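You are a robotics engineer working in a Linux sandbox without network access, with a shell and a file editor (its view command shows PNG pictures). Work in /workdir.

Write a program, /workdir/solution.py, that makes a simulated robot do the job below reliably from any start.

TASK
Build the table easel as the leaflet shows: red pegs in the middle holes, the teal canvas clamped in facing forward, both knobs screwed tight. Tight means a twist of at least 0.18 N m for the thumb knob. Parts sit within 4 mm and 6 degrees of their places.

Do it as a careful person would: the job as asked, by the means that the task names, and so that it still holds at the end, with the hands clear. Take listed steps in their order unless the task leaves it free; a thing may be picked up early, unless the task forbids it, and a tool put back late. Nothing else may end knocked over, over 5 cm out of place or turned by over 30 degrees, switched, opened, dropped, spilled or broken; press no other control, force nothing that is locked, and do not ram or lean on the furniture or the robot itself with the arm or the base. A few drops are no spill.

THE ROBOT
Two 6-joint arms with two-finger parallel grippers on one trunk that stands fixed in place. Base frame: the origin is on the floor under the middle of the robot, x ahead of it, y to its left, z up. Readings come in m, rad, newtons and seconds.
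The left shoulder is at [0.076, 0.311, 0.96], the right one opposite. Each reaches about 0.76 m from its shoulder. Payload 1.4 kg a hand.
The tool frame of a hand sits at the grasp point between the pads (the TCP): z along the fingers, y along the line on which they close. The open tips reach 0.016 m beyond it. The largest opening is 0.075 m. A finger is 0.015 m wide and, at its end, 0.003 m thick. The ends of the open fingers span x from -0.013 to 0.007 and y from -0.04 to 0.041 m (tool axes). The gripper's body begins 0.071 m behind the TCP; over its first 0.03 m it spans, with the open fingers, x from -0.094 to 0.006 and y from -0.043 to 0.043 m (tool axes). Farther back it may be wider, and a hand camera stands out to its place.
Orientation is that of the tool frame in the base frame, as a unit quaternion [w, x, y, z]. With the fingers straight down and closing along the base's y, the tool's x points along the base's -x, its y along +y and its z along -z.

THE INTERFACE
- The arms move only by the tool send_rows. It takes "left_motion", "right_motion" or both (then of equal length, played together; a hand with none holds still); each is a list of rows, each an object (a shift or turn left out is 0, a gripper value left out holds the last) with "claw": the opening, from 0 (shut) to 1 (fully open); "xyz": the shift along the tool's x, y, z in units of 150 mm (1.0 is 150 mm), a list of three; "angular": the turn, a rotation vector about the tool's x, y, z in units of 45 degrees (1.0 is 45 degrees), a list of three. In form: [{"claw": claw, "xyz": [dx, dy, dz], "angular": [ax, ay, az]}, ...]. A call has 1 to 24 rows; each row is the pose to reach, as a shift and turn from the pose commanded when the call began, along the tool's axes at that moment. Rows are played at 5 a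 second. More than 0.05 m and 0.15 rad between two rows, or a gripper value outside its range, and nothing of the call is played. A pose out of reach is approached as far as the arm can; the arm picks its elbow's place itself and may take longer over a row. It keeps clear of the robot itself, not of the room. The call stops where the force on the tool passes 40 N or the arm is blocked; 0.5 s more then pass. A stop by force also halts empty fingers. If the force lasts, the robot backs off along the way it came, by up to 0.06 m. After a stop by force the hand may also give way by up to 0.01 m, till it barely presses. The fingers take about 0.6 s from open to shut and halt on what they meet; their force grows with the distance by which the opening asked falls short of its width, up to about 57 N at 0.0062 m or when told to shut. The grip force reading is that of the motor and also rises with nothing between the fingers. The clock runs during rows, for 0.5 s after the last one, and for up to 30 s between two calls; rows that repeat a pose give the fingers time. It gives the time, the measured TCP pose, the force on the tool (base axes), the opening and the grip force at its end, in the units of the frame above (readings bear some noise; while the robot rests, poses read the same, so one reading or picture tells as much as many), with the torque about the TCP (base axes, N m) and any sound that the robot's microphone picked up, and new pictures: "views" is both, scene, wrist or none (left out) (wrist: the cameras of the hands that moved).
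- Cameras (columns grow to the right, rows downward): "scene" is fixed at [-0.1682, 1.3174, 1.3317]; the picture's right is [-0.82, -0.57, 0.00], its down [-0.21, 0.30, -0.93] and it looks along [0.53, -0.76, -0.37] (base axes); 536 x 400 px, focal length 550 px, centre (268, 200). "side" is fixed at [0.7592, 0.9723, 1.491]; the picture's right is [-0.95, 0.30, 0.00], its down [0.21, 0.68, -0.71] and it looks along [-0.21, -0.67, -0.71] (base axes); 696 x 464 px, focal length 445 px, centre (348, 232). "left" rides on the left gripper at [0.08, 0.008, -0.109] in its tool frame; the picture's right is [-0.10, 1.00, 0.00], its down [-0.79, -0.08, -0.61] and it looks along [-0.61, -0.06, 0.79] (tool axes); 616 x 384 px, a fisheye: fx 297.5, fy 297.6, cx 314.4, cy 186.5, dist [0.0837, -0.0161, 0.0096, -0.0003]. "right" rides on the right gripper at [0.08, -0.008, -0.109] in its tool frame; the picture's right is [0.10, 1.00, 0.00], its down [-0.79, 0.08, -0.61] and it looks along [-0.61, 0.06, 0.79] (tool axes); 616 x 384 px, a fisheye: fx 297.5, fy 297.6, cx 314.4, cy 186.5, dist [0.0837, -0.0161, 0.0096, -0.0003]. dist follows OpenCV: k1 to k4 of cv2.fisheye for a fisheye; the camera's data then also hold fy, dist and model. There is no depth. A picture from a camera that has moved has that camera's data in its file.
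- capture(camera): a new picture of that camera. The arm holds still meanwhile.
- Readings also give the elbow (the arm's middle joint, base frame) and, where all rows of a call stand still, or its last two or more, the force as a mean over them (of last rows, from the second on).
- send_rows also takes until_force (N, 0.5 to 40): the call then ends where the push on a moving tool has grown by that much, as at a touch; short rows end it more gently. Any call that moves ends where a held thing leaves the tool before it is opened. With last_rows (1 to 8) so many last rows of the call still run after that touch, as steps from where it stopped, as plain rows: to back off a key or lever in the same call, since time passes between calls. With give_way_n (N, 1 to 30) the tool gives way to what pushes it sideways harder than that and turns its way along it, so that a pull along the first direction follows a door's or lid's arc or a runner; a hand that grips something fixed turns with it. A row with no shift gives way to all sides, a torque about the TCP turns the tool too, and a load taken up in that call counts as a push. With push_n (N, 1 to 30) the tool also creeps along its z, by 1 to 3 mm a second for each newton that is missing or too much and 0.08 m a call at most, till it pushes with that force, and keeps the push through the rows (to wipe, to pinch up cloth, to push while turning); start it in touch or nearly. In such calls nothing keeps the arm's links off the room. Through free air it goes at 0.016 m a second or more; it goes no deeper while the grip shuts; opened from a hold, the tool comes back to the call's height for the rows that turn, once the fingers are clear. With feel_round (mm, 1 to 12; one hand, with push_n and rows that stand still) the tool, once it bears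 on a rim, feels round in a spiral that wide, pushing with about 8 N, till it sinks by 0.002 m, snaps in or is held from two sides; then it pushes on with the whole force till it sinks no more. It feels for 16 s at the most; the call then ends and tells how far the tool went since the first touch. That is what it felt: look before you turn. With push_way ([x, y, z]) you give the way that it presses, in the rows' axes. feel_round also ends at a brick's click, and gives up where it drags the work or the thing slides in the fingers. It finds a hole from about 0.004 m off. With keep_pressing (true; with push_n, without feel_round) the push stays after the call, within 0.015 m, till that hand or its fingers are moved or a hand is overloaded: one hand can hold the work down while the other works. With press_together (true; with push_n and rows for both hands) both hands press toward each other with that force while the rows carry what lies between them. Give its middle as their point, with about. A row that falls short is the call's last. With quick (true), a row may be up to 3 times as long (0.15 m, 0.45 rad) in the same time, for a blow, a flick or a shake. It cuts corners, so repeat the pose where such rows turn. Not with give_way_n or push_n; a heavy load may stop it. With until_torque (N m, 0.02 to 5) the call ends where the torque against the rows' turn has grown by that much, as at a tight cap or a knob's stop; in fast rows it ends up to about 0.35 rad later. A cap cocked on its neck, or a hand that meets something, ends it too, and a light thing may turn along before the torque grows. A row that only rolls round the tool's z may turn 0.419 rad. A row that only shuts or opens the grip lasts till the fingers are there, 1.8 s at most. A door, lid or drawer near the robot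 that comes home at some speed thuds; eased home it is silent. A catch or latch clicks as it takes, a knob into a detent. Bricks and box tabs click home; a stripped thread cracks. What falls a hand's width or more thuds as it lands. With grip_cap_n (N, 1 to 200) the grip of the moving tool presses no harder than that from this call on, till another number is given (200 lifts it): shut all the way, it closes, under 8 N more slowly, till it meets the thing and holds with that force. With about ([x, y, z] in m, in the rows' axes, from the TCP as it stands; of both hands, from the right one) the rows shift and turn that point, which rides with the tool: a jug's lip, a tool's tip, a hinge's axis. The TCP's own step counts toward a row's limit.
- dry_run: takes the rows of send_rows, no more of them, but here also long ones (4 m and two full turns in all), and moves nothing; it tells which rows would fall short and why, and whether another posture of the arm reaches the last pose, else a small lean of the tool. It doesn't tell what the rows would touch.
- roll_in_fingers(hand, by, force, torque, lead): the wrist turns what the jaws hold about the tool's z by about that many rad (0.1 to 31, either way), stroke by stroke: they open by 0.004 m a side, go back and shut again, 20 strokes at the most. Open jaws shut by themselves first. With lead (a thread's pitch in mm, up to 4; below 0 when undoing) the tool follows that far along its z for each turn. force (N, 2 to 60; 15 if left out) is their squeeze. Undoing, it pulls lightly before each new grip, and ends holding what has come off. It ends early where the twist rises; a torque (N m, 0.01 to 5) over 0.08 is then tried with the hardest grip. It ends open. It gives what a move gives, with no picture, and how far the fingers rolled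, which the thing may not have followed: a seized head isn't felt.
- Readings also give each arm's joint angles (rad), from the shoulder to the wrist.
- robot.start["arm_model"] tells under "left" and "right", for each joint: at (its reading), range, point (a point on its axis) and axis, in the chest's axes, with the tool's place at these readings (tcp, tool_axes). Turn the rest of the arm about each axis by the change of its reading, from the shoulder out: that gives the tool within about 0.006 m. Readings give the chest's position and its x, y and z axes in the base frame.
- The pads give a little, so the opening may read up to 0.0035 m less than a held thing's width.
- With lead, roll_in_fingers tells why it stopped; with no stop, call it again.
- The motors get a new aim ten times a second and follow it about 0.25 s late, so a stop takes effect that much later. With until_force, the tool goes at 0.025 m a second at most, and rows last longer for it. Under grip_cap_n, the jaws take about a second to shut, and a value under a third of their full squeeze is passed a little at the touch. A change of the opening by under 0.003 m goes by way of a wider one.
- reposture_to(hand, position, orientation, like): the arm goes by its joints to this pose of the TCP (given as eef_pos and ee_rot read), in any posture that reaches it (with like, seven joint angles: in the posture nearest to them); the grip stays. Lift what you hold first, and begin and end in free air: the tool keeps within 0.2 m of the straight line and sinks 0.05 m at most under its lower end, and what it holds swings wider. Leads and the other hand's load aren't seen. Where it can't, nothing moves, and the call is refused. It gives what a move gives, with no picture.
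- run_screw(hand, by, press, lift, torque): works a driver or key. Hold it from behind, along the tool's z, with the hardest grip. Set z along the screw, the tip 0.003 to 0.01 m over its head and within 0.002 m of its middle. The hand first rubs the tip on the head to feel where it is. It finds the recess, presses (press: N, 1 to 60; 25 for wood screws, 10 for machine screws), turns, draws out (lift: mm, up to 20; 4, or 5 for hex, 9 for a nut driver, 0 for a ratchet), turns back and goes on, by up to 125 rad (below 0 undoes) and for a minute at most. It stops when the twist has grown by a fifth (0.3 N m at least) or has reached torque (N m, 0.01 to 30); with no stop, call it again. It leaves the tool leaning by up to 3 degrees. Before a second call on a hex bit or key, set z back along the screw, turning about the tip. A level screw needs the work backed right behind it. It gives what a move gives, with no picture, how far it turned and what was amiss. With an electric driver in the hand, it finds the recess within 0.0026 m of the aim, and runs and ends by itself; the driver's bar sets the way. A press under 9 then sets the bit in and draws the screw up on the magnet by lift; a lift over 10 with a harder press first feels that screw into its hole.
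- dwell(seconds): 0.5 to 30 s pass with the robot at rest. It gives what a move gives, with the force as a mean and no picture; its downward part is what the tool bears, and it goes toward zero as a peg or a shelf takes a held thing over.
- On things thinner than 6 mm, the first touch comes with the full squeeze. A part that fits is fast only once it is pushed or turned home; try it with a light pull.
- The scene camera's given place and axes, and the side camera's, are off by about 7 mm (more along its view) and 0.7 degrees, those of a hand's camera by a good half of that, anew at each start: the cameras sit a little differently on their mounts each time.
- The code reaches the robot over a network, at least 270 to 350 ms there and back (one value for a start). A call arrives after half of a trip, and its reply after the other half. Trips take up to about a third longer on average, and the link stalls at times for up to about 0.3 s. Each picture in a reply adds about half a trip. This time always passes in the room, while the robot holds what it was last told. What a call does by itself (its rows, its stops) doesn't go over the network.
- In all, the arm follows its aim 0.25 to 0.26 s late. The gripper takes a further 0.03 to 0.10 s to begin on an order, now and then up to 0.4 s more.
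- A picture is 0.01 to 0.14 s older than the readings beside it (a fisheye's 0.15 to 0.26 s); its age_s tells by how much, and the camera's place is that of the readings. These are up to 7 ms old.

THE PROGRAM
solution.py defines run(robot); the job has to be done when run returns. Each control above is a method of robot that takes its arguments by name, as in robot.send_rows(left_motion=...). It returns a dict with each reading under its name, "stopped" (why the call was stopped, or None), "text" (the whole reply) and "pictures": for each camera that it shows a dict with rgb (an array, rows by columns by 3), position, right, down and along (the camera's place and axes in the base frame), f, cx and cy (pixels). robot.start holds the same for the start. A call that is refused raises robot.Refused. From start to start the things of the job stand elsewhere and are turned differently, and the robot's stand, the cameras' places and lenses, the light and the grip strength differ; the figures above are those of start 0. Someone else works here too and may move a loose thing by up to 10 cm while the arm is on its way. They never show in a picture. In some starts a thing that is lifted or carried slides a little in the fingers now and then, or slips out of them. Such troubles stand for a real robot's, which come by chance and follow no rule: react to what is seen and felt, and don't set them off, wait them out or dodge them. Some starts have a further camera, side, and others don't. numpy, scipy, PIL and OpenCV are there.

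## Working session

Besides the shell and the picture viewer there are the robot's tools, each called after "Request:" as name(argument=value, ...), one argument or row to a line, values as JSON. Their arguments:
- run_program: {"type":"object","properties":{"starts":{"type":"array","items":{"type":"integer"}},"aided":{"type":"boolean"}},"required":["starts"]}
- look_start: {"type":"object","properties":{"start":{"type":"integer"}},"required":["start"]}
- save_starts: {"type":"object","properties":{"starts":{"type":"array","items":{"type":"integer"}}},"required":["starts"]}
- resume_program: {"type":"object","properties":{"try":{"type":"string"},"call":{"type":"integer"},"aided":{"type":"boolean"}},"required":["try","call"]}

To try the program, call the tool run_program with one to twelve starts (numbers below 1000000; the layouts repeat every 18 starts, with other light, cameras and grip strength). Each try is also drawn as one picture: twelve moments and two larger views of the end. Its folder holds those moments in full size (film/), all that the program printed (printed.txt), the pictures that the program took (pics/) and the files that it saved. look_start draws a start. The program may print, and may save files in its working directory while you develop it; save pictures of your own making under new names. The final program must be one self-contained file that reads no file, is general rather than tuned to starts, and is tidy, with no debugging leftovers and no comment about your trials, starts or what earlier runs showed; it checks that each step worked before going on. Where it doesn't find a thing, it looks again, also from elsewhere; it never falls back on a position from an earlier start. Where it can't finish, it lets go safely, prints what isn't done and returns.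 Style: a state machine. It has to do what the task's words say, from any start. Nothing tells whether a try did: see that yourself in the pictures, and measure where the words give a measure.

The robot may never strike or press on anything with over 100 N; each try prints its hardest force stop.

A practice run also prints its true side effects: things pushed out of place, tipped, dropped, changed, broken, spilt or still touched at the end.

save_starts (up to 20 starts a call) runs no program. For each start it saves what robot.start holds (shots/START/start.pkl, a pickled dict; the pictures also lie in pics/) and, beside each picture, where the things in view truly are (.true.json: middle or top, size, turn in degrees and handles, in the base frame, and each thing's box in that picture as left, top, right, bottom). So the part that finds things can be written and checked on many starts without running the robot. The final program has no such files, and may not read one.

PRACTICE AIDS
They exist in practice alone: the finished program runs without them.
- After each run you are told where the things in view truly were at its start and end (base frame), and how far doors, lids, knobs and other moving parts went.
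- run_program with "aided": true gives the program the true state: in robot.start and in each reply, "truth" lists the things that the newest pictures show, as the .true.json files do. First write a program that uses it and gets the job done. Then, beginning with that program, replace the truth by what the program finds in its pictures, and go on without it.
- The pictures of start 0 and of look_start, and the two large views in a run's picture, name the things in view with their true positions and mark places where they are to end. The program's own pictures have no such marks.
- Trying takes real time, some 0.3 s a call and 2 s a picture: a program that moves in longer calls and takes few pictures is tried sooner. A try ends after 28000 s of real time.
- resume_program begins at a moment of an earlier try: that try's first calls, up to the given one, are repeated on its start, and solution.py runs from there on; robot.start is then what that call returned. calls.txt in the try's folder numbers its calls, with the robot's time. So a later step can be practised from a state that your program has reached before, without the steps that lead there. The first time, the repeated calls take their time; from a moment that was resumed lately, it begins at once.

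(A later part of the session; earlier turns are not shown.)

```bash
cd /workdir; cat src/l_screwing.py src/f_motion.py
```

```text
from k_fitting import *

# ---------------------------------------------------------------- screwing a knob on

ROLLS = rad(np.arange(0, 720, 6))
KNOB_WIDTH, KNOB_OPENING, PITCH = 0.0275, 0.042, 0.001
TWIST = 0.25
SHORTEST_STROKE = rad(45)


class Stroke:
    """A turn of the hand about a knob's axis, clockwise from the first angle to the last."""

    def __init__(self, arm, tool, first, last):
        self.arm, self.tool, self.first, self.last = arm, tool, first, last
        self.length = last - first
        self.worth = min(self.length, 3.2) * (1 - 2.5 * norm(apply(tool, WRIST_IN_TOOL)[:2]))

    def tool_at(self, angle):
        return turn(EZ, -angle) @ self.tool

    def angle_now(self, axis):
        middle = (self.first + self.last) / 2
        return middle + wrap(-yaw_of(inv(axis) @ self.arm.tool() @ inv(self.tool)) - middle)

    def postures(self, axis, first, last):
        angles = np.linspace(first, last, 3 + int(abs(last - first) / 0.15))
        return self.arm.solve(np.array([axis @ self.tool_at(a) for a in angles]))[0]


def longest_stroke(room, axes, tool):
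    """The longest turn that the arm can make with this tool pose on a knob at each of these poses."""
    spins, good = np.array([turn(EZ, -a) for a in ROLLS[:len(ROLLS) // 2]]), True
    for axis in axes:
        Q, spare = room.arm.solve(axis @ spins @ tool)
        good = good & (spare > 0.08)
        if good.any():
            good[good] = room.gaps(Q[good]) > 0.003
    runs, count = ndimage.label(np.tile(good, 2))
    run = ROLLS[runs == 1 + np.argmax(np.bincount(runs)[1:])] if count else np.zeros(1)
    return Stroke(room.arm, tool, run[0], run[-1])


class Screwing(Fitting):
    """Sets a knob on its stud and turns it, stroke by stroke, until it is tight."""

    stroke = None

    def stroke_with(self, arm, tool, depths):
        room = Room(arm, KNOB_OPENING, self.belief.placed([self.body]))
        return longest_stroke(room, [self.axis_at(depth) for depth in depths], tool)

    def best_stroke(self):
        return max((self.stroke_with(arm, grasp.T, (0.036, 0.006, 0.0))
                    for arm in self.hands.arms.values() for grasp in GRASPS["knob"]),
                   key=lambda stroke: stroke.worth)

    def choose_spin(self):
        self.stroke = self.stroke_with(self.arm, inv(self.body.local), (self.place.entry + HOVER, 0.004))
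        if self.stroke.length < rad(20):
            raise Trouble("the knob cannot be turned on its stud as it is held")
        self.spin = turn(EZ, -self.stroke.first)

    def clear_stroke(self):
        """Keep the watching arm out of the turning hand's way."""
        Q = self.stroke.postures(self.axis_at(self.depth()), self.stroke.first, self.stroke.last)
        if Room(self.arm, KNOB_OPENING, [], other=self.hands.other(self.arm)).gaps(Q).min() < 0.015:
            self.hands.park(self.hands.other(self.arm))
            self.watcher = None

    def install(self):
        """Set the held knob on its stud and give it a first turn, so that the thread takes."""
        self.approach()
        self.enter()
        self.advance(0.002, 0.6, 0.003, 2)
        self.clear_stroke()
        self.turn_knob(self.depth(), 0.12)
        self.release()
        self.hands.withdraw(self.arm)

    def turn_knob(self, depth, speed):
        """One stroke with the knob in the jaws. Tells how far it went and whether the twist ended it."""
        stroke, axis = self.stroke, self.axis_at(depth - 0.0015)
        first, stopped = stroke.angle_now(axis), False
        try:
            self.hands.follow(self.arm, stroke.postures(axis, first, stroke.last), speed, until_torque=TWIST)
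        except Stopped as stop:
            if "torque" not in str(stop):
                raise
            stopped = True
        return stroke.angle_now(axis) - first, stopped

    def tighten(self):
        """Turn the knob on its stud until it rests on the rail and twice resists the full twist."""
        hands, knob, way = self.hands, self.body, self.axes()[:, 2]
        self.stroke = stroke = self.best_stroke()
        if stroke.length < SHORTEST_STROKE:
            raise Unsuited("no hand has room to turn the knob")
        self.arm = arm = stroke.arm
        print("  stroke", arm.hand, np.degrees([stroke.first, stroke.last, np.arccos(-stroke.tool[2, 2])]))  #D
        self.clear_stroke()
        hands.go(arm, self.axis_at(self.depth() + 0.03) @ stroke.tool_at(stroke.first), opening=KNOB_OPENING)
        self.see_knob()
        hands.hover(arm, self.axis_at(self.depth() + 0.012) @ stroke.tool_at(stroke.first))
        stops = 0
        for count in range(int(12 * 2 * np.pi / stroke.length)):
            if count % 3 == 0 or stops:
                self.see_knob()
            depth = self.depth()
            hands.close_on(knob, arm, inv(knob.pose) @ self.axis_at(depth) @ stroke.tool_at(stroke.first), KNOB_WIDTH)
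            try:
                turned_by, stopped = self.turn_knob(depth, 0.14 if depth > 0.0015 else 0.09)
            finally:
                hands.relax(arm)
                hands.jaws_to(arm, KNOB_OPENING)
            knob.local = off(knob.local, -min(turned_by / (2 * np.pi) * PITCH, max(depth, 0)))
            self.belief.loosen(knob, (0, 0, 0.0003, 0, 0, 0), knob.pose)
            self.belief.loosen(self.foot, BUMPED * (2 if stopped else 0.5))
            print("  turned %.0f" % np.degrees(turned_by), stopped, "depth %.1f" % (depth * 1e3), tr(hands.robot.last, "knob"))  #D
            stops = stops + 1 if stopped else 0
            if stops > 1 and turned_by < rad(40) or stops > 3:
                break
            axis = self.axis_at(self.depth())
            hands.follow(arm, stroke.postures(axis, stroke.angle_now(axis), stroke.first), 0.2)
        self.see_knob()
        hands.line(arm, moved(arm.tool(), 0.035 * way))
        if stops < 2:
            raise Trouble("the knob turns on and on without getting tight")
        if self.depth() > 0.002:
            raise Trouble(f"the knob sticks {self.depth() * 1000:.0f} mm above the rail")

    def see_knob(self):
        fit = self.hands.look(self.arm, self.body)
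        if fit.lines > 10 and fit.quality < NO_FIT:
            self.hands.lose(self.body, "is not on its stud")
from e_belief import *

# ---------------------------------------------------------------- keeping clear

FAR = 0.03
TRAVEL_GAP = 0.018
LINK_RADIUS = 0.042


class Trouble(Exception):
    """A step did not work; the text says what was seen or felt."""


class Stopped(Trouble):
    """A move ended early: on a force, on a torque or because the arm was blocked."""


class Unsuited(Trouble):
    """The easel does not stand well for a step."""


def link_balls(places):
    """Centres of balls that cover an arm from its shoulder to its wrist."""
    shares = np.linspace(0, 1, 6)[:, None]
    return np.concatenate([places[..., k, None, :] * (1 - shares) + places[..., k + 1, None, :] * shares
                           for k in (1, 2)] + [places[..., 4:5, :]], -2)


def lowest(shape, poses):
    """How far the shape keeps above the table at each pose."""
    return (poses[:, 2, :3] @ shape.corners.T).min(1) + poses[:, 2, 3] - TABLE_Z


def hand_gaps(poses, opening, obstacles, on_table=False):
    """The least gap, up to FAR, of a hand at each of these poses. With on_table, the fingertips
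    may come down to the table."""
    fingers = jaws(round(opening * 1000))
    gaps = [lowest(PALM, poses), lowest(CAMERA, poses), np.full(len(poses), FAR)]
    tips = lowest(fingers, poses)
    gaps.append(np.where(tips > -0.0015, FAR, tips) if on_table else tips)
    gaps += [shape_gap(shape, poses, still, T, FAR)
             for shape in (fingers, PALM, CAMERA) for still, T in obstacles]
    return np.min(gaps, axis=0)


class Room:
    """What an arm has to keep clear of, with its opening and its load as (shape, pose in the
    tool)."""

    def __init__(self, arm, opening, obstacles, load=None, other=None):
        self.arm, self.opening, self.load = arm, opening, load
        self.obstacles, self.other = list(obstacles), other

    def gaps(self, Q, on_table=False):
        """The least gap, up to FAR, at each of these joint readings. With on_table, the
        fingertips and the load may come down to the table."""
        poses, places, _ = self.arm.links(np.atleast_2d(Q))
        balls, trunk = link_balls(places), [(TRUNK, np.eye(4))]
        gaps = [hand_gaps(poses, self.opening, self.obstacles + trunk, on_table)]
        moving = [(shape, poses) for shape in (jaws(round(self.opening * 1000)), PALM, CAMERA)]
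        if self.load:
            shape, where = self.load[0], poses @ self.load[1]
            moving.append((shape, where))
            gaps += [shape_gap(shape, where, still, T, FAR) for still, T in self.obstacles + trunk]
            gaps += [] if on_table else [lowest(shape, where)]
        for still, T in self.obstacles:
            gaps.append(still.gap(apply(inv(T), balls), FAR + LINK_RADIUS).min(1) - LINK_RADIUS)
        if self.other:
            gaps += self.gaps_to_other_arm(moving, balls)
        return np.min(gaps, axis=0)

    def gaps_to_other_arm(self, moving, balls):
        extra = 0.012
        T, places, _ = self.other.links(self.other.q)
        theirs, reach = link_balls(places), FAR + LINK_RADIUS + extra
        gaps = [np.linalg.norm(balls[:, :, None] - theirs, axis=3).min((1, 2)) - 2 * LINK_RADIUS]
        for shape, where in moving:
            local = (theirs - where[:, None, :3, 3]) @ where[:, :3, :3]
            gaps.append(shape.gap(local, reach).min(1) - LINK_RADIUS)
        for still in (jaws(round(self.other.opening * 1000)), PALM, CAMERA):
            gaps.append(still.gap(apply(inv(T), balls), reach).min(1) - LINK_RADIUS)
            gaps += [shape_gap(shape, where, still, T, FAR + extra) for shape, where in moving]
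        return [gap - extra for gap in gaps]

    def route(self, start, goal, random, patience):
        """Waypoints of a clear way between two postures, or None. Two trees of ways grow from
        the ends; near the ends, the way may be as tight as they are."""
        ends, widening = np.minimum(self.gaps([start, goal]) - 0.002, TRAVEL_GAP), 0.25

        def advance(a, b):
            """How far from a toward b the way is clear."""
            Q = np.linspace(a, b, 2 + int(joint_way(a, b) / 0.010))
            needed = np.minimum(np.minimum(ends[0] + widening * joint_way(Q, start),
                                           ends[1] + widening * joint_way(Q, goal)), TRAVEL_GAP)
            for first in range(1, len(Q), 16):
                tight = np.flatnonzero(self.gaps(Q[first:first + 16]) < needed[first:first + 16])
                if len(tight):
                    return Q[max(first + tight[0] - 2, 0)]
            return b

        if advance(start, goal) is goal:
            return [start, goal]
        trees = [[start]], [[goal]]
        for attempt in range(patience):
            mine, theirs = trees[attempt % 2], trees[1 - attempt % 2]
            widening = 0.25 / (1 + attempt / 40)
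            way = mine[random.integers(len(mine)) * (random.random() < 0.7)]
            via = advance(way[-1], self.waypoint(way[-1], theirs[0][0], attempt, random))
            if joint_way(via, way[-1]) < 0.015:
                continue
            mine.append(way + [via])
            for rest in (theirs[0], min(theirs, key=lambda w: joint_way(w[-1], via)))[len(theirs) == 1:]:
                if advance(via, rest[-1]) is rest[-1]:
                    way = mine[-1] + rest[::-1]
                    way, k = way[::-1] if attempt % 2 else way, 1
                    while k < len(way) - 1:
                        if advance(way[k - 1], way[k + 1]) is way[k + 1]:
                            del way[k]
                        else:
                            k += 1
                    return way
        return None

    def waypoint(self, near, far, attempt, random):
        """A posture worth trying on the way: raised, drawn back, and more random as attempts fail."""
        wild = min(attempt / 60, 1) * random.random()
        q = near + random.uniform(0, 0.6) ** 2 * (far - near) * (random.random() > wild)
        T = forward(self.arm.hand, q + random.normal(0, 0.02 + 0.3 * wild ** 2, 6))
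        inward = unit((arm_base(self.arm.hand) - T[:3, 3]) * vec(1, 1, 0))
        T = moved(T, random.uniform(0, 0.4) ** 2 * EZ + random.uniform(0, 0.33) ** 2 * inward
                  - random.uniform(0, 0.3) ** 2 * T[:3, 2] + random.normal(0, 0.06 * wild, 3))
        return np.clip(inverse(self.arm.hand, T)[0], JOINT_LOW + 0.05, JOINT_HIGH - 0.05)


def joint_way(a, b):
    """About how far the hand's farthest point travels between two postures."""
    return np.linalg.norm((a - b) * vec(0.55, 0.5, 0.4, 0.28, 0.22, 0.14), axis=-1)


# ---------------------------------------------------------------- moving the arms

# How far a joint's command has to lead before friction lets the joint follow.
STICTION = vec(4, 17, 13, 13, 10, 7) * 1e-3
SHAKE = STICTION * vec(1, 1, -1, 1, 1, 1)
STIFFNESS = vec(80, 80, 80, 10, 10, 10)
DROOP = vec(0, 1.5, 3.3, -1, 0, 0) * 1e-3
WEIGHT = {"upright": 0.4, "ledge": 1.1, "canvas": 0.6, "clamp": 0.5, "rail": 0.2}


def tool_reading(reply, hand):
    w, x, y, z = reply[hand + "_ee_rot"]
    return pose(Rotation.from_quat([x, y, z, w]).as_matrix(), reply[hand + "_eef_pos"])


def give(arm, Q, force, point):
    """By how much the commands must lead the joints for a point of the tool to exert this force."""
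    T, places, ways = arm.links(Q)
    levers = (T[..., :3, :] @ np.r_[point, 1])[..., None, :] - places
    return (ways * np.cross(levers, force)).sum(-1) / STIFFNESS


def shaken(Q, strength):
    """These postures with a small shake added, which keeps the joints from sticking."""
    return Q + (strength * (-1) ** np.arange(len(Q)))[:, None] * SHAKE


class Driver:
    """Moves the arms and takes pictures, and keeps the belief's readings up to date."""

    def __init__(self, robot):
        self.robot, start = robot, robot.start
        self.belief = Belief({hand: inv(tool_reading(start, hand)) @ camera_pose(start["pictures"][hand])
                              for hand in HANDS})
        self.arms = self.belief.arms
        self.read(start)
        for hand, arm in self.arms.items():
            arm.command, arm.lens = tool_reading(start, hand), Lens(start["pictures"][hand])
            arm.aim = arm.q

    def other(self, arm):
        return next(a for a in self.arms.values() if a is not arm)

    def read(self, reply):
        self.reply = reply
        for hand, arm in self.arms.items():
            self.belief.arm_moved(arm, inverse(hand, tool_reading(reply, hand))[0])
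            arm.opening = reply[hand + "_opening"]
            arm.force = np.array(reply[hand + "_contact_force"], float)
        return reply

    def picture(self, arm):
        shot = self.robot.capture(camera=arm.hand)["pictures"][arm.hand]
        view = View(self.arms, arm.hand, shot)
        arm.table_colour = view.table_colour
        return view

    def room(self, arm, opening=None):
        """The arm's surroundings as they are believed to be now."""
        held = self.belief.held(arm)
        return Room(arm, arm.opening if opening is None else opening, self.belief.placed(without=[held]),
                    held and (held.shape, held.local), self.other(arm))

    def send(self, arm, poses, opening=None, **options):
        """Command these poses, one per row."""
        for first in range(0, len(poses), 24):
            rows = []
            for T in poses[first:first + 24]:
                step = inv(arm.command) @ T
                rows.append({"xyz": (step[:3, 3] / 0.15).tolist(),
                             "angular": (rotvec(step) / (np.pi / 4)).tolist()})
                if opening is not None:
                    rows[-1]["claw"] = float(np.clip(opening / FULL_OPENING, 0, 1))
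            reply = self.read(self.robot.send_rows(**{arm.hand + "_motion": rows}, **options))
            arm.command = T
            held = self.belief.held(arm)
            if reply["stopped"]:
                self.resume(arm, reply)
            if held and opening is None and arm.opening < 0.004:
                raise Trouble(f"the jaws are empty: the {held.kind} has slipped out")
            if reply["stopped"]:
                raise Stopped(reply["stopped"].split(";")[0])
        return reply

    def resume(self, arm, reply):
        """After a call that ended where it liked, command the pose at which the tool rests."""
        arm.command, arm.aim = tool_reading(reply, arm.hand), arm.q
        try:
            self.read(self.robot.reposture_to(hand=arm.hand, position=list(reply[arm.hand + "_eef_pos"]),
                                              orientation=list(reply[arm.hand + "_ee_rot"])))
        except self.robot.Refused:
            pass

    def play(self, arm, Q, **options):
        """Command these joint readings, one per row; steps that are too long are divided."""
        Q, held = np.array(Q) + arm.bias - DROOP, self.belief.held(arm)
        if held:
            Q += give(arm, Q, WEIGHT.get(held.kind, 0.0) * EZ, apply(held.local, held.shape.middle))
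        Q = np.clip(Q, JOINT_LOW - 0.02, JOINT_HIGH + 0.02)
        poses, last = [], arm.command
        for T in forward(arm.hand, Q):
            distance, angle = apart(last, T)
            n = 1 + int(max(distance / 0.048, angle / 0.145))
            poses += [blend(last, T, (k + 1) / n) for k in range(n)]
            last = T
        return self.send(arm, poses, **options)

    def paced(self, arm, way, speed):
        """Postures along these waypoints, one per row, at up to this speed and gently at the ends."""
        Q = np.vstack([np.linspace(a, b, 2 + int(joint_way(a, b) / 0.004)) for a, b in zip(way, way[1:])])
        T = forward(arm.hand, Q)
        cosines = (np.einsum("nij,nij->n", T[1:, :3, :3], T[:-1, :3, :3]) - 1) / 2
        rows = np.maximum(np.linalg.norm(np.diff(T[:, :3, 3], axis=0), axis=1) / (0.2 * speed),
                          np.arccos(np.clip(cosines, -1, 1)) / min(0.13, speed))
        rows = np.r_[0, np.cumsum(rows + 1e-9)]
        n = int(rows[-1] + 2.5)
        steps = np.minimum(np.minimum(np.arange(1, n + 1), np.arange(n, 0, -1)) / 2.5, 1)
        at = np.cumsum(steps) / steps.sum() * rows[-1]
        return np.column_stack([np.interp(at, rows, joint) for joint in Q.T])

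    def follow(self, arm, way, speed, **options):
        """Go along the waypoints, leading each joint by its friction."""
        Q = self.paced(arm, way, speed)
        lead, leads = np.zeros(6), []
        for step in np.diff(np.vstack([way[0], Q]), axis=0):
            lead = np.clip(lead + 4 * step, -0.7 * STICTION, 0.7 * STICTION)
            leads.append(lead)
        arm.aim = way[-1]
        return self.play(arm, np.vstack([Q + leads, Q[-1] + lead]), **options)

    def travel(self, arm, goal, speed=0.2, opening=None, patience=400):
        """Go to a posture along a clear way. If the arm is stopped, it steps back and tries
        once more, slowly."""
        widest = None if opening is None else max(opening, arm.opening)
        for last_try in (False, True):
            way = self.room(arm, opening=widest).route(arm.q, goal, self.belief.random, patience)
            if way is None:
                raise Trouble(f"no clear way for the {arm.hand} arm")
            arm.bias, arm.rests = np.zeros(6), 0
            try:
                self.follow(arm, way, 0.08 if last_try else speed, opening=opening)
                return
            except Stopped:
                Q = np.vstack([way[0], self.paced(arm, way, 0.1)])
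                here = np.argmin(joint_way(Q, arm.q))
                self.follow(arm, [arm.q, *Q[max(here - 4, 0):here + 1][::-1]], 0.08)
                if last_try:
                    raise

    def straight(self, arm, start, goal, count=None):
        """Postures that take the tool along a straight line."""
        count = count or 2 + int(apart(start, goal)[0] / 0.01)
        return arm.solve(np.array([blend(start, goal, s) for s in np.linspace(0, 1, count)]))[0]

    def line(self, arm, goal, speed=0.06, **options):
        return self.follow(arm, self.straight(arm, arm.tool(), goal), speed, **options)

    def glide(self, arm, goal, step=0.002, shake=1.3, push=None, **options):
        """Go straight to the goal in small, shaken steps, so that friction leaves little of a
        miss. push is a force and the point of the tool that is to exert it."""
        start = arm.tool(arm.aim)
        distance, angle = apart(start, goal)
        Q = self.straight(arm, start, goal, 2 + int(max(distance / step, angle / 0.02)))[1:]
        arm.aim, tail = Q[-1], shake * vec(1, 1, 0.9, 0.75, 0.55, 0)
        Q = shaken(np.vstack([Q, np.tile(Q[-1], (6, 1))]), np.r_[np.full(len(Q), shake), tail])
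        return self.play(arm, Q + (give(arm, Q, *push) if push else 0), **options)

    def hover(self, arm, goal, step=0.004):
        """Glide to a goal in free air, and make up from then on for the sag that shows there."""
        self.glide(arm, goal, step)
        arm.rests = min(arm.rests + 1, 4)
        arm.bias = arm.bias + (arm.aim - arm.q) / (arm.rests + 0.7)

    def relax(self, arm):
        """Stop pressing on whatever the tool touches."""
        arm.aim = arm.q
        self.play(arm, [arm.q, arm.q])

    def jaws_to(self, arm, opening, **options):
        return self.send(arm, [arm.command] * 2, opening, **options)
```

```bash
cd /workdir; cat build.py exp/dev.py exp/job.py exp/logger.py dry.py mock.py f.sh dev.py sv.py
```

```text
import sys, re
def build(files, out='solution.py'):
    txt=''
    for f in files:
        s=open(f).read()
        s=re.sub(r'^from [a-z]_\w+ import \*\n','',s,flags=re.M)
        txt+=s.strip('\n')+'\n\n\n'
    open(out,'w').write(txt.rstrip('\n')+'\n')
    compile(txt,out,'exec')
    print('built',len(txt.splitlines()),'lines')
if __name__=='__main__': build(sys.argv[1:])
import pickle, time as _time, os, traceback
KIND={'easel foot':'foot','easel upright':'upright','stop peg':'peg','palette cup':'cup','easel ledge':'ledge','teal canvas':'canvas','canvas clamp':'clamp','head rail':'rail','thumb knob':'knob','peg block':'peg block','canvas block':'canvas block','easel leaflet':'leaflet'}
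def true_pose(x):
    c=x['centre'];y=rad(x['yaw']);k=KIND[x['name']]
    if k=='upright': return flat(c[0],c[1],0.747,y)@turn(EX,-np.pi/2)@shift(0,0,-0.1335)@turn(EZ,np.pi)
    if k=='peg': return flat(*c,y)@turn(EX,rad(x['tilt']))@shift(0,0,0.002)
    return flat(c[0],c[1],x['foot_top_z'][0],y)
def down(h,p,tilt,roll=0.0,yaw=0.0):
    d=np.array(p)-arm_base(h); a=np.arctan2(d[1],d[0])+rad(yaw)
    return pose(rotation(EZ*a)@rotation(-EY*rad(tilt))@TOOL_DOWN@rotation(EZ*rad(roll)),p)
def run(robot):
    R=Logged(robot)
    np.set_printoptions(precision=1,suppress=True,linewidth=200,formatter={'float':lambda x:'%6.1f'%x})
    try: main(R)
    except Exception as e: print(traceback.format_exc()); say("FAILED",repr(e))
    finally: R.dump()
#STATE
import io
class _P(pickle.Pickler):
    def persistent_id(self,o):
        if isinstance(o,Shape): return ('shape',[k for k,v in SHAPES.items() if v is o][0])
        if isinstance(o,View): return ('none',0)
        if type(o).__name__=='Logged': return ('robot',0)
        if isinstance(o,type) and o.__name__ in globals() and globals()[o.__name__] is o: return ('class',o.__name__)
class _U(pickle.Unpickler):
    robot=None
    def persistent_load(self,p): return {'shape':lambda:SHAPES[p[1]],'robot':lambda:self.robot,'class':lambda:globals()[p[1]],'none':lambda:None}[p[0]]()
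def freeze(o): f=io.BytesIO(); _P(f).dump(o); return f.getvalue()
def thaw(b,R=None): u=_U(io.BytesIO(b)); u.robot=R; return u.load()
def save_state(R,D,name):
    open('ck_%s.pkl'%name,'wb').write(freeze((R.calls,D))); print('CK',name,'call',R.calls)
def load_state(R,path):
    R.calls,D=thaw(open('/workdir/runs/'+path+'.pkl','rb').read(),R); return D
def show(F): return ' '.join('%s %.2f/%d'%(b.kind[:3],f.quality,f.lines) for b,f in F.items() if f.lines>4)
def delta(A,B_):
    E=inv(A)@B_; return np.r_[E[:3,3]*1e3,np.degrees(rotvec(E))]
def tr(r,name): return [(x['centre'],x['yaw'],x['tilt']) for x in r.get('truth',[]) if KIND[x['name']]==name]
_out=None
def print(*a,**k):
    global _out
    import builtins
    if not os.getcwd().startswith("/workdir/runs") and "start" not in os.getcwd(): return builtins.print(*a,**k)
    _out=_out or open("log.txt","w"); builtins.print(*a,file=_out,flush=True)
def say(*a):
    import builtins; builtins.print(*a); print(*a)
def _seen(self,arm,view,fits):
    self.last_arm=arm
    print('  look',arm.hand[0],self.robot.calls,show(fits)); self.robot.note('state',(self.robot.calls,freeze(self.belief)))
Hands.seen=_seen
def _note(self,state):
    print('==',state.name,self.place.kind,self.places.index(self.place),'call',self.robot.calls,'t %.0f'%self.hands.reply['time_s'],'cpu %.0f'%_time.process_time())
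    if state in (State.FETCH,State.ARRANGE,State.SWEEP,State.SEARCH,State.RECOVER,State.CHECK,State.TIGHTEN,State.TIDY,State.CLEAR,State.PUT_DOWN) and not getattr(self.robot,'mock',0):
        self.robot.note('job',(self.robot.calls,state.name,freeze(self)))
    if STOP(self,state): raise SystemExit
def _explain(self,e):
    import builtins
    builtins.print('T%d %s %s: %s'%(self.robot.calls,self.place.kind,type(e).__name__,e)) if not getattr(self.robot,'mock',0) else 0
    if not isinstance(e,Trouble): print(traceback.format_exc())
    else: print('   at',' < '.join('%s:%d'%(f.name,f.lineno) for f in traceback.extract_tb(e.__traceback__)[:0:-1]))
Job.note=_note; Job.explain=_explain
STOP=lambda job,state: False
def main(R):
    J=Job(R)
    try: J.run()
    except SystemExit: pass
    say('end: t %.0f'%J.hands.reply['time_s'],'done',sum(p.done for p in J.places),'of',len(J.places))
import pickle, time as _time
class Logged:
    def __init__(self, robot):
        self._r=robot; self.calls=0; self.start=robot.start; self.Refused=robot.Refused; self.f=open('log.pkl','wb'); self.put(('start',{},self._slim(robot.start))); self.texts=[]
    def put(self,x): pickle.dump(x,self.f); self.f.flush()
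    def _slim(self, r):
        if not isinstance(r,dict): return r
        d=dict(r)
        d['pictures']={k:{**{a:b for a,b in v.items() if a!='rgb'},'png':cv2.imencode('.png',np.ascontiguousarray(v['rgb'][:,:,::-1]))[1].tobytes()} for k,v in (r.get('pictures') or {}).items()}
        return d
    def __getattr__(self, name):
        f=getattr(self._r,name)
        def g(**kw):
            self.calls+=1
            try: r=f(**kw)
            except self.Refused as e:
                self.put((name,kw,'REFUSED '+str(e))); print('REFUSED',name,e); raise
            self.put((name,kw,self._slim(r))); self.last=r; self.texts=self.texts[-3:]+[r.get('text')]
            return r
        return g
    def note(self, what, data): self.put(('note',{'what':what},data))
    def dump(self): self.f.close()
# dry run of the whole job on true layouts, with a kinematic robot and perfect sight
exec(open('/workdir/sv.py').read().replace('exec(open("/workdir/dev.py").read())',open('/workdir/mock.py').read()))
exec(open('/workdir/exp/job.py').read())
import sys,types
Mock.mock=1
class OK: quality=1.0; lines=50
def look(self,arm,needed=None): self.views[arm]=types.SimpleNamespace(q=arm.q); return OK
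Hands.look=look
_close=Hands.close_on
def close_on(self,body,arm,tool,width,skew=0.0):
    self.robot.width=lambda h:width-0.001; _close(self,body,arm,tool,width,skew); self.robot.width=lambda h:0.0
Hands.close_on=close_on
_tk=Screwing.turn_knob
def turn_knob(self,depth,speed):
    a,_=_tk(self,depth,speed); return (0.1,True) if depth<0.0002 and self.body.parent is self.foot else (a,False)
Screwing.turn_knob=turn_knob
_adv=Screwing.advance
Screwing.advance=lambda self,goal,*a:_adv(self,max(goal,0.004),*a)
def dry(s,until=None):
    global STOP
    st=pickle.load(open('/workdir/shots/0/start.pkl','rb')); R=Mock(st); R.width=lambda h:0.0; J=Job(R); B=J.belief; layout(s,B)
    J.count['surveyed']=1
    J.survey=lambda:State.CHOOSE
    for a in J.arms.values(): J.hands.park(a)
    STOP=until or (lambda j,s:False)
    try: J.run()
    except SystemExit: pass
    return J
if __name__=='__main__':
    np.set_printoptions(precision=1,suppress=True,linewidth=200,formatter={'float':lambda x:'%6.1f'%x})
    for s in map(int,sys.argv[1:]):
        _p=print; f=open('/workdir/tmp/dry%d.txt'%s,'w'); import builtins
        print=lambda *a,**k: builtins.print(*a,file=f,flush=True)
        t=_time.process_time(); J=dry(s); print=_p
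        L=open('/workdir/tmp/dry%d.txt'%s).read().splitlines()
        cnt=lambda w:sum(l.startswith(w) for l in L)
        print(s,'cpu %.0f robot %.0f'%(_time.process_time()-t,J.robot.t),'push',cnt('  push '),'slide',cnt('  slide'),'clear',cnt('  clear'),'take',cnt('  take'),'troubles',cnt('Trouble'),L[-1],flush=True)
# a kinematic stand-in for the robot: catches crashes of the code, shows planning failures
exec(open("/workdir/dev.py").read())
import time as _time
class Mock:
    class Refused(Exception): pass
    def __init__(s,start):
        s.start=start; s.calls=0; s.T={h:tool_reading(start,h) for h in HANDS}; s.open={h:0.0749 for h in HANDS}; s.t=0; s.last={}; s.texts=['','']; s.width=lambda h:0.02
    def reply(s):
        r={'stopped':None,'text':'','time_s':s.t,'truth':[]}
        for h in HANDS:
            q=Rotation.from_matrix(s.T[h][:3,:3]).as_quat(); r.update({h+'_eef_pos':s.T[h][:3,3],h+'_ee_rot':[q[3],*q[:3]],h+'_opening':s.open[h],h+'_contact_force':[0,0,0],h+'_wrist_torque':[0,0,0]})
        s.last=r; s.calls+=1; return r
    def send_rows(s,**kw):
        h=[k for k in kw if 'motion' in k][0][:-7]; rows=kw[h+'_motion']; last=np.eye(4); assert 0<len(rows)<=24
        for row in rows:
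            T=pose(rotation(np.array(row['angular'])*np.pi/4),np.array(row['xyz'])*0.15); d,a=apart(last,T); assert d<0.05 and a<0.15,(d,a); last=T
        s.T[h]=s.T[h]@last; s.t+=0.2*len(rows)+0.9
        if 'claw' in row: s.open[h]=row['claw']*0.0749 if row['claw']>0 else s.width(h)
        return s.reply()
    def reposture_to(s,hand,position,orientation): return s.reply()
    def roll_in_fingers(s,**k): return s.reply()
    def capture(s,camera): s.t+=0.4; return s.reply()
    def note(s,*a): pass
DROOP=np.zeros(6); WEIGHT={}
_route=Room.route
def route(s,a,b,r,p):
    t=_time.process_time(); w=_route(s,a,b,r,p); t=_time.process_time()-t
    if t>1.0 or w is None: print('   route',w and len(w),'%.1f s'%t,s.gaps([a,b])*1e3)
    return w
Room.route=route
#!/bin/bash
grep -v "^ adv\|^seen\|^lined\|^ in\|  slid \|opening\|grip miss\|in hand\|turned\|^released\|entered\|== CHOOSE\|misplacement\|== CHECK\|  look \|cand \|teal\|^ ring" $@
# offline helpers that work with the real modules
import sys; sys.path.insert(0,'/workdir/src')
from lg import *
import glob,os
import re
for _f in sorted(glob.glob('/workdir/src/*.py')): exec(compile(re.sub(r'^from [a-z]_\w+ import \*','',open(_f).read(),flags=re.M),_f,'exec'))
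from truth import things
import time
import time as _time
KIND={'easel foot':'foot','easel upright':'upright','stop peg':'peg','palette cup':'cup','easel ledge':'ledge','teal canvas':'canvas','canvas clamp':'clamp','head rail':'rail','thumb knob':'knob','peg block':'peg block','canvas block':'canvas block','easel leaflet':'leaflet'}
def true_pose(x):
    c=x['centre'];y=rad(x['yaw']);k=KIND[x['name']]
    if k=='upright': return flat(c[0],c[1],0.747,y)@turn(EX,-np.pi/2)@shift(0,0,-0.1335)
    if k=='peg': return flat(*c,y)@turn(EX,PEGSIGN*rad(x['tilt']))@shift(0,0,0.002)
    return flat(c[0],c[1],x['foot_top_z'][0],y)
PEGSIGN=-1
def pic(p): return {**p,'rgb':img(p)[:,:,::-1]} if 'png' in p else p
def overlay(B,view,s=2,bodies=None,box=None,gamma=0.75,fingers=False,none=False):
    im=cv2.resize((255*(view.image[:,:,::-1]/255).clip(0,1)**gamma).astype(np.uint8),None,fx=s,fy=s,interpolation=cv2.INTER_CUBIC)
    C=B.camera(view); eye=C[:3,3]
    items=[(b.shape,b.pose,B.scenery(view,b)) for b in (bodies or B.bodies)]
    if none: items=[]
    if fingers: items+=[(sh,T,[]) for sh,T in B.arms[view.hand].gripper()]
    for sh,T,oth in items:
        k,P,_,_=sh.edges_seen_from(apply(inv(T),eye)); P=P[~sh.hides(apply(inv(T),eye),sh.points[k],-0.0003)]; P=apply(T,P); P=P[~hidden(eye,P,oth,0)]
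        Pc=apply(inv(C),P); Pc=Pc[Pc[:,2]>0.01]
        for u in (view.project(Pc)+.5)*s-.5:
            if 0<=u[0]<im.shape[1]-1 and 0<=u[1]<im.shape[0]-1: cv2.circle(im,(int(round(u[0])),int(round(u[1]))),1 if s>2.5 else 0,(255,255,0),-1)
    if box: im=im[int(box[1]*s):int(box[3]*s),int(box[0]*s):int(box[2]*s)]
    return im
def start_belief(r):
    B=Belief({h:inv(meas(r,h))@camera_pose(r['pictures'][h]) for h in HANDS})
    for h in HANDS: B.arms[h].q=inverse(h,meas(r,h))[0]
    return B
def view_of(B,h,p):
    a=B.arms[h]; v=View(B.arms,h,pic(p)); a.table_colour=v.table_colour; return v
exec(open('/workdir/exp/dev.py').read())
import functools
@functools.lru_cache(3)
def looks(run):
    """(call index, hand, picture, belief after the look)"""
    out=[]; last=None
    for name,kw,r in load(run):
        if name=='capture': last=(kw['camera'],r['pictures'][kw['camera']])
        if name=='note' and kw['what']=='state' and last: out.append((r[0],*last,r[1])); last=None
    return out
def scene_at(item):
    n,h,p,st=item; B=thaw(st); return B,view_of(B,h,p)
def film(run,calls,s=1.25,cols=2,out='tmp/a.png',box=None,raw=False):
    ims=[]
    for it in looks(run):
        if it[0] in calls:
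            B,v=scene_at(it); bx=box[it[0]] if isinstance(box,dict) else box
            im=np.ascontiguousarray(overlay(B,v,s,box=bx,none=raw))
            cv2.putText(im,'%d %s'%(it[0],it[1]),(5,20),0,0.6,(0,255,255),2); ims.append(im)
    sheet(ims,cols,out)
def closeups(runs,kind,point,size=0.03,n=6,px=300,out='tmp/a.png',cols=6,cond=None,lines=True,gamma=0.75):
    """the nearest unhidden views of a point of a part, as virtual pinhole crops"""
    C_=[]
    for run in runs:
        for it in looks(run):
            B=thaw(it[3]); a=B.arms[it[1]]; v=a.lens; C=a.tool()@a.camera_in_tool()
            for b in B.all(kind):
                P=apply(b.pose,point); c=apply(inv(C),P)
                if c[2]<0.02 or not v.inside(v.project(c),25) or hidden(C[:3,3],P[None],[(o.shape,o.pose) for o in B.bodies if o is not b],0.003)[0]: continue
                d=unit(apply(inv(b.pose),C[:3,3])-point)
                if cond and not cond(b,d): continue
                C_.append((norm(c),d,run,it,B.bodies.index(b)))
    C_.sort(key=lambda x:x[0]); ch=[]
    for c in C_:
        if all(norm(c[1]-o[1])>0.2 for o in ch): ch.append(c)
    ims=[]
    for dist,d,run,it,k in ch[:n]:
        B,v=scene_at(it); b=B.bodies[k]; C=B.camera(v); eye=C[:3,3]; P=apply(b.pose,point)
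        F=frame(eye,P-eye,-b.pose[:3,2] if abs(d[2])<0.9 else b.pose[:3,1]); u=(np.arange(px)-px/2+.5)/px*size
        G=np.dstack([*np.meshgrid(u,u),np.full((px,px),dist)])
        im=sample(np.array(pic(it[2])['rgb'],np.float32),v.project(apply(inv(C)@F,G)),cv2.INTER_LANCZOS4); im=np.ascontiguousarray((255*(im[:,:,::-1]/255).clip(0,1)**gamma).astype(np.uint8))
        if lines:
            kk,Q,_,_=b.shape.edges_seen_from(apply(inv(b.pose),eye)); Q=Q[~b.shape.hides(apply(inv(b.pose),eye),b.shape.points[kk],-0.0003)]; Q=apply(inv(F)@b.pose,Q)
            for x,y in Q[:,:2]/Q[:,2:]*dist/size*px+px/2: cv2.circle(im,(int(x),int(y)),1,(255,255,0),-1)
        cv2.putText(im,'%s %d d%.0f'%(run[5:],it[0],dist*1e3),(3,12),0,0.4,(0,255,255)); ims.append(im)
    sheet(ims,cols,out)
Arm.recent={}
exec(open("/workdir/dev.py").read())
def survey_data(run):
    L=load(run); st=L[0][2]; B=start_belief(st); th={(x['name'],tuple(x['centre'])):x for x in st.get('truth',[])}
    V=[view_of(B,h,st['pictures'][h]) for h in HANDS]
    for name,kw,r in L[1:]:
        if name=='capture':
            h=kw['camera']; V.append(view_of(B,h,r['pictures'][h])); th.update({(x['name'],tuple(x['centre'])):x for x in r.get('truth',[])})
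            if len(V)==14: break
        elif name=='send_rows':
            for h in HANDS: B.arms[h].q=inverse(h,meas(r,h))[0]
    return B,V,list(th.values()),st
RUNS=['018_start%d'%s for s in (19,20,21,22,23,25,26,28,30,31,32,33)]
def compare(B,th):
    F=[true_pose(x) for x in th if KIND[x['name']]=='foot'][0]; A=F@inv(B.all('foot')[0].pose); out=[]
    for x in th:
        k=KIND[x['name']]; T=true_pose(x); m=apply(T,SHAPES[k].middle)
        if not B.all(k): out.append('%s MISSING'%k); continue
        b=min(B.all(k),key=lambda b:norm(apply(A,b.middle)-m)); E=inv(T)@A@b.pose
        ang=np.degrees(np.arccos(np.clip(E[2,2],-1,1)) if k in ROUND else min(norm(rotvec(E@s)) for s in SPINS[k]))
        d=norm(apply(A,b.middle)-m)*1e3
        out.append('%s %.0f/%.0f%s'%(k[:3],d,ang,' <<<<' if d>10 or ang>10 else ''))
    return ' '.join(out)
import pickle
def layout(s,B):
    th,tb=pickle.load(open('/workdir/tmp/layouts.pkl','rb'))[s]
    for x in th: B.add(KIND[x['name']],true_pose(x),ON_TABLE)
    if tb is None:
        tb=pickle.load(open('/workdir/tmp/layouts.pkl','rb'))[1][1]; led=B.all('ledge')[0].middle
        dx=min(apply(b.pose,b.shape.corners)[:,0].min() for b in B.bodies)-0.05-0.295; dx=np.clip(dx,-0.1,0.04); dy=B.all('foot')[0].pose[1,3]-0.16
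        tb=tb+vec(dx,dy,0); B.add('leaflet',flat(0.77+dx,0.45+dy,TABLE_Z,-np.pi/2),ON_TABLE)
    B.table=Solid(tb); return B
def blank():
    return start_belief(pickle.load(open('/workdir/shots/0/start.pkl','rb')))
def plan_view(B,marks=(),px=500):
    im=np.full((int(0.85*px),int(1.5*px),3),255,np.uint8); f=lambda P:np.round(np.c_[(0.95-P[:,1])*px,(0.98-P[:,0])*px]).astype(np.int32)
    cv2.fillConvexPoly(im,cv2.convexHull(f(B.table.corners)),(200,230,200))
    col={'peg':(0,0,255),'knob':(0,0,0),'cup':(150,150,150),'canvas':(150,150,0),'clamp':(60,60,140),'leaflet':(220,220,220),'peg block':(40,80,120),'canvas block':(40,80,120)}
    for b in sorted(B.bodies,key=lambda b:b.middle[2]):
        for s in b.shape.solids: cv2.fillConvexPoly(im,cv2.convexHull(f(apply(b.pose,s.corners))),col.get(b.kind,(80,170,230)))
    for h in HANDS: cv2.circle(im,tuple(f(arm_base(h)[None])[0].tolist()),int(0.69*px),(255,0,0),1)
    for b,t in marks: p=tuple(f(b.middle[None])[0].tolist()); cv2.circle(im,p,16,(255,0,255),2); cv2.putText(im,t,(p[0]+16,p[1]),0,0.5,(255,0,255))
    return im
```

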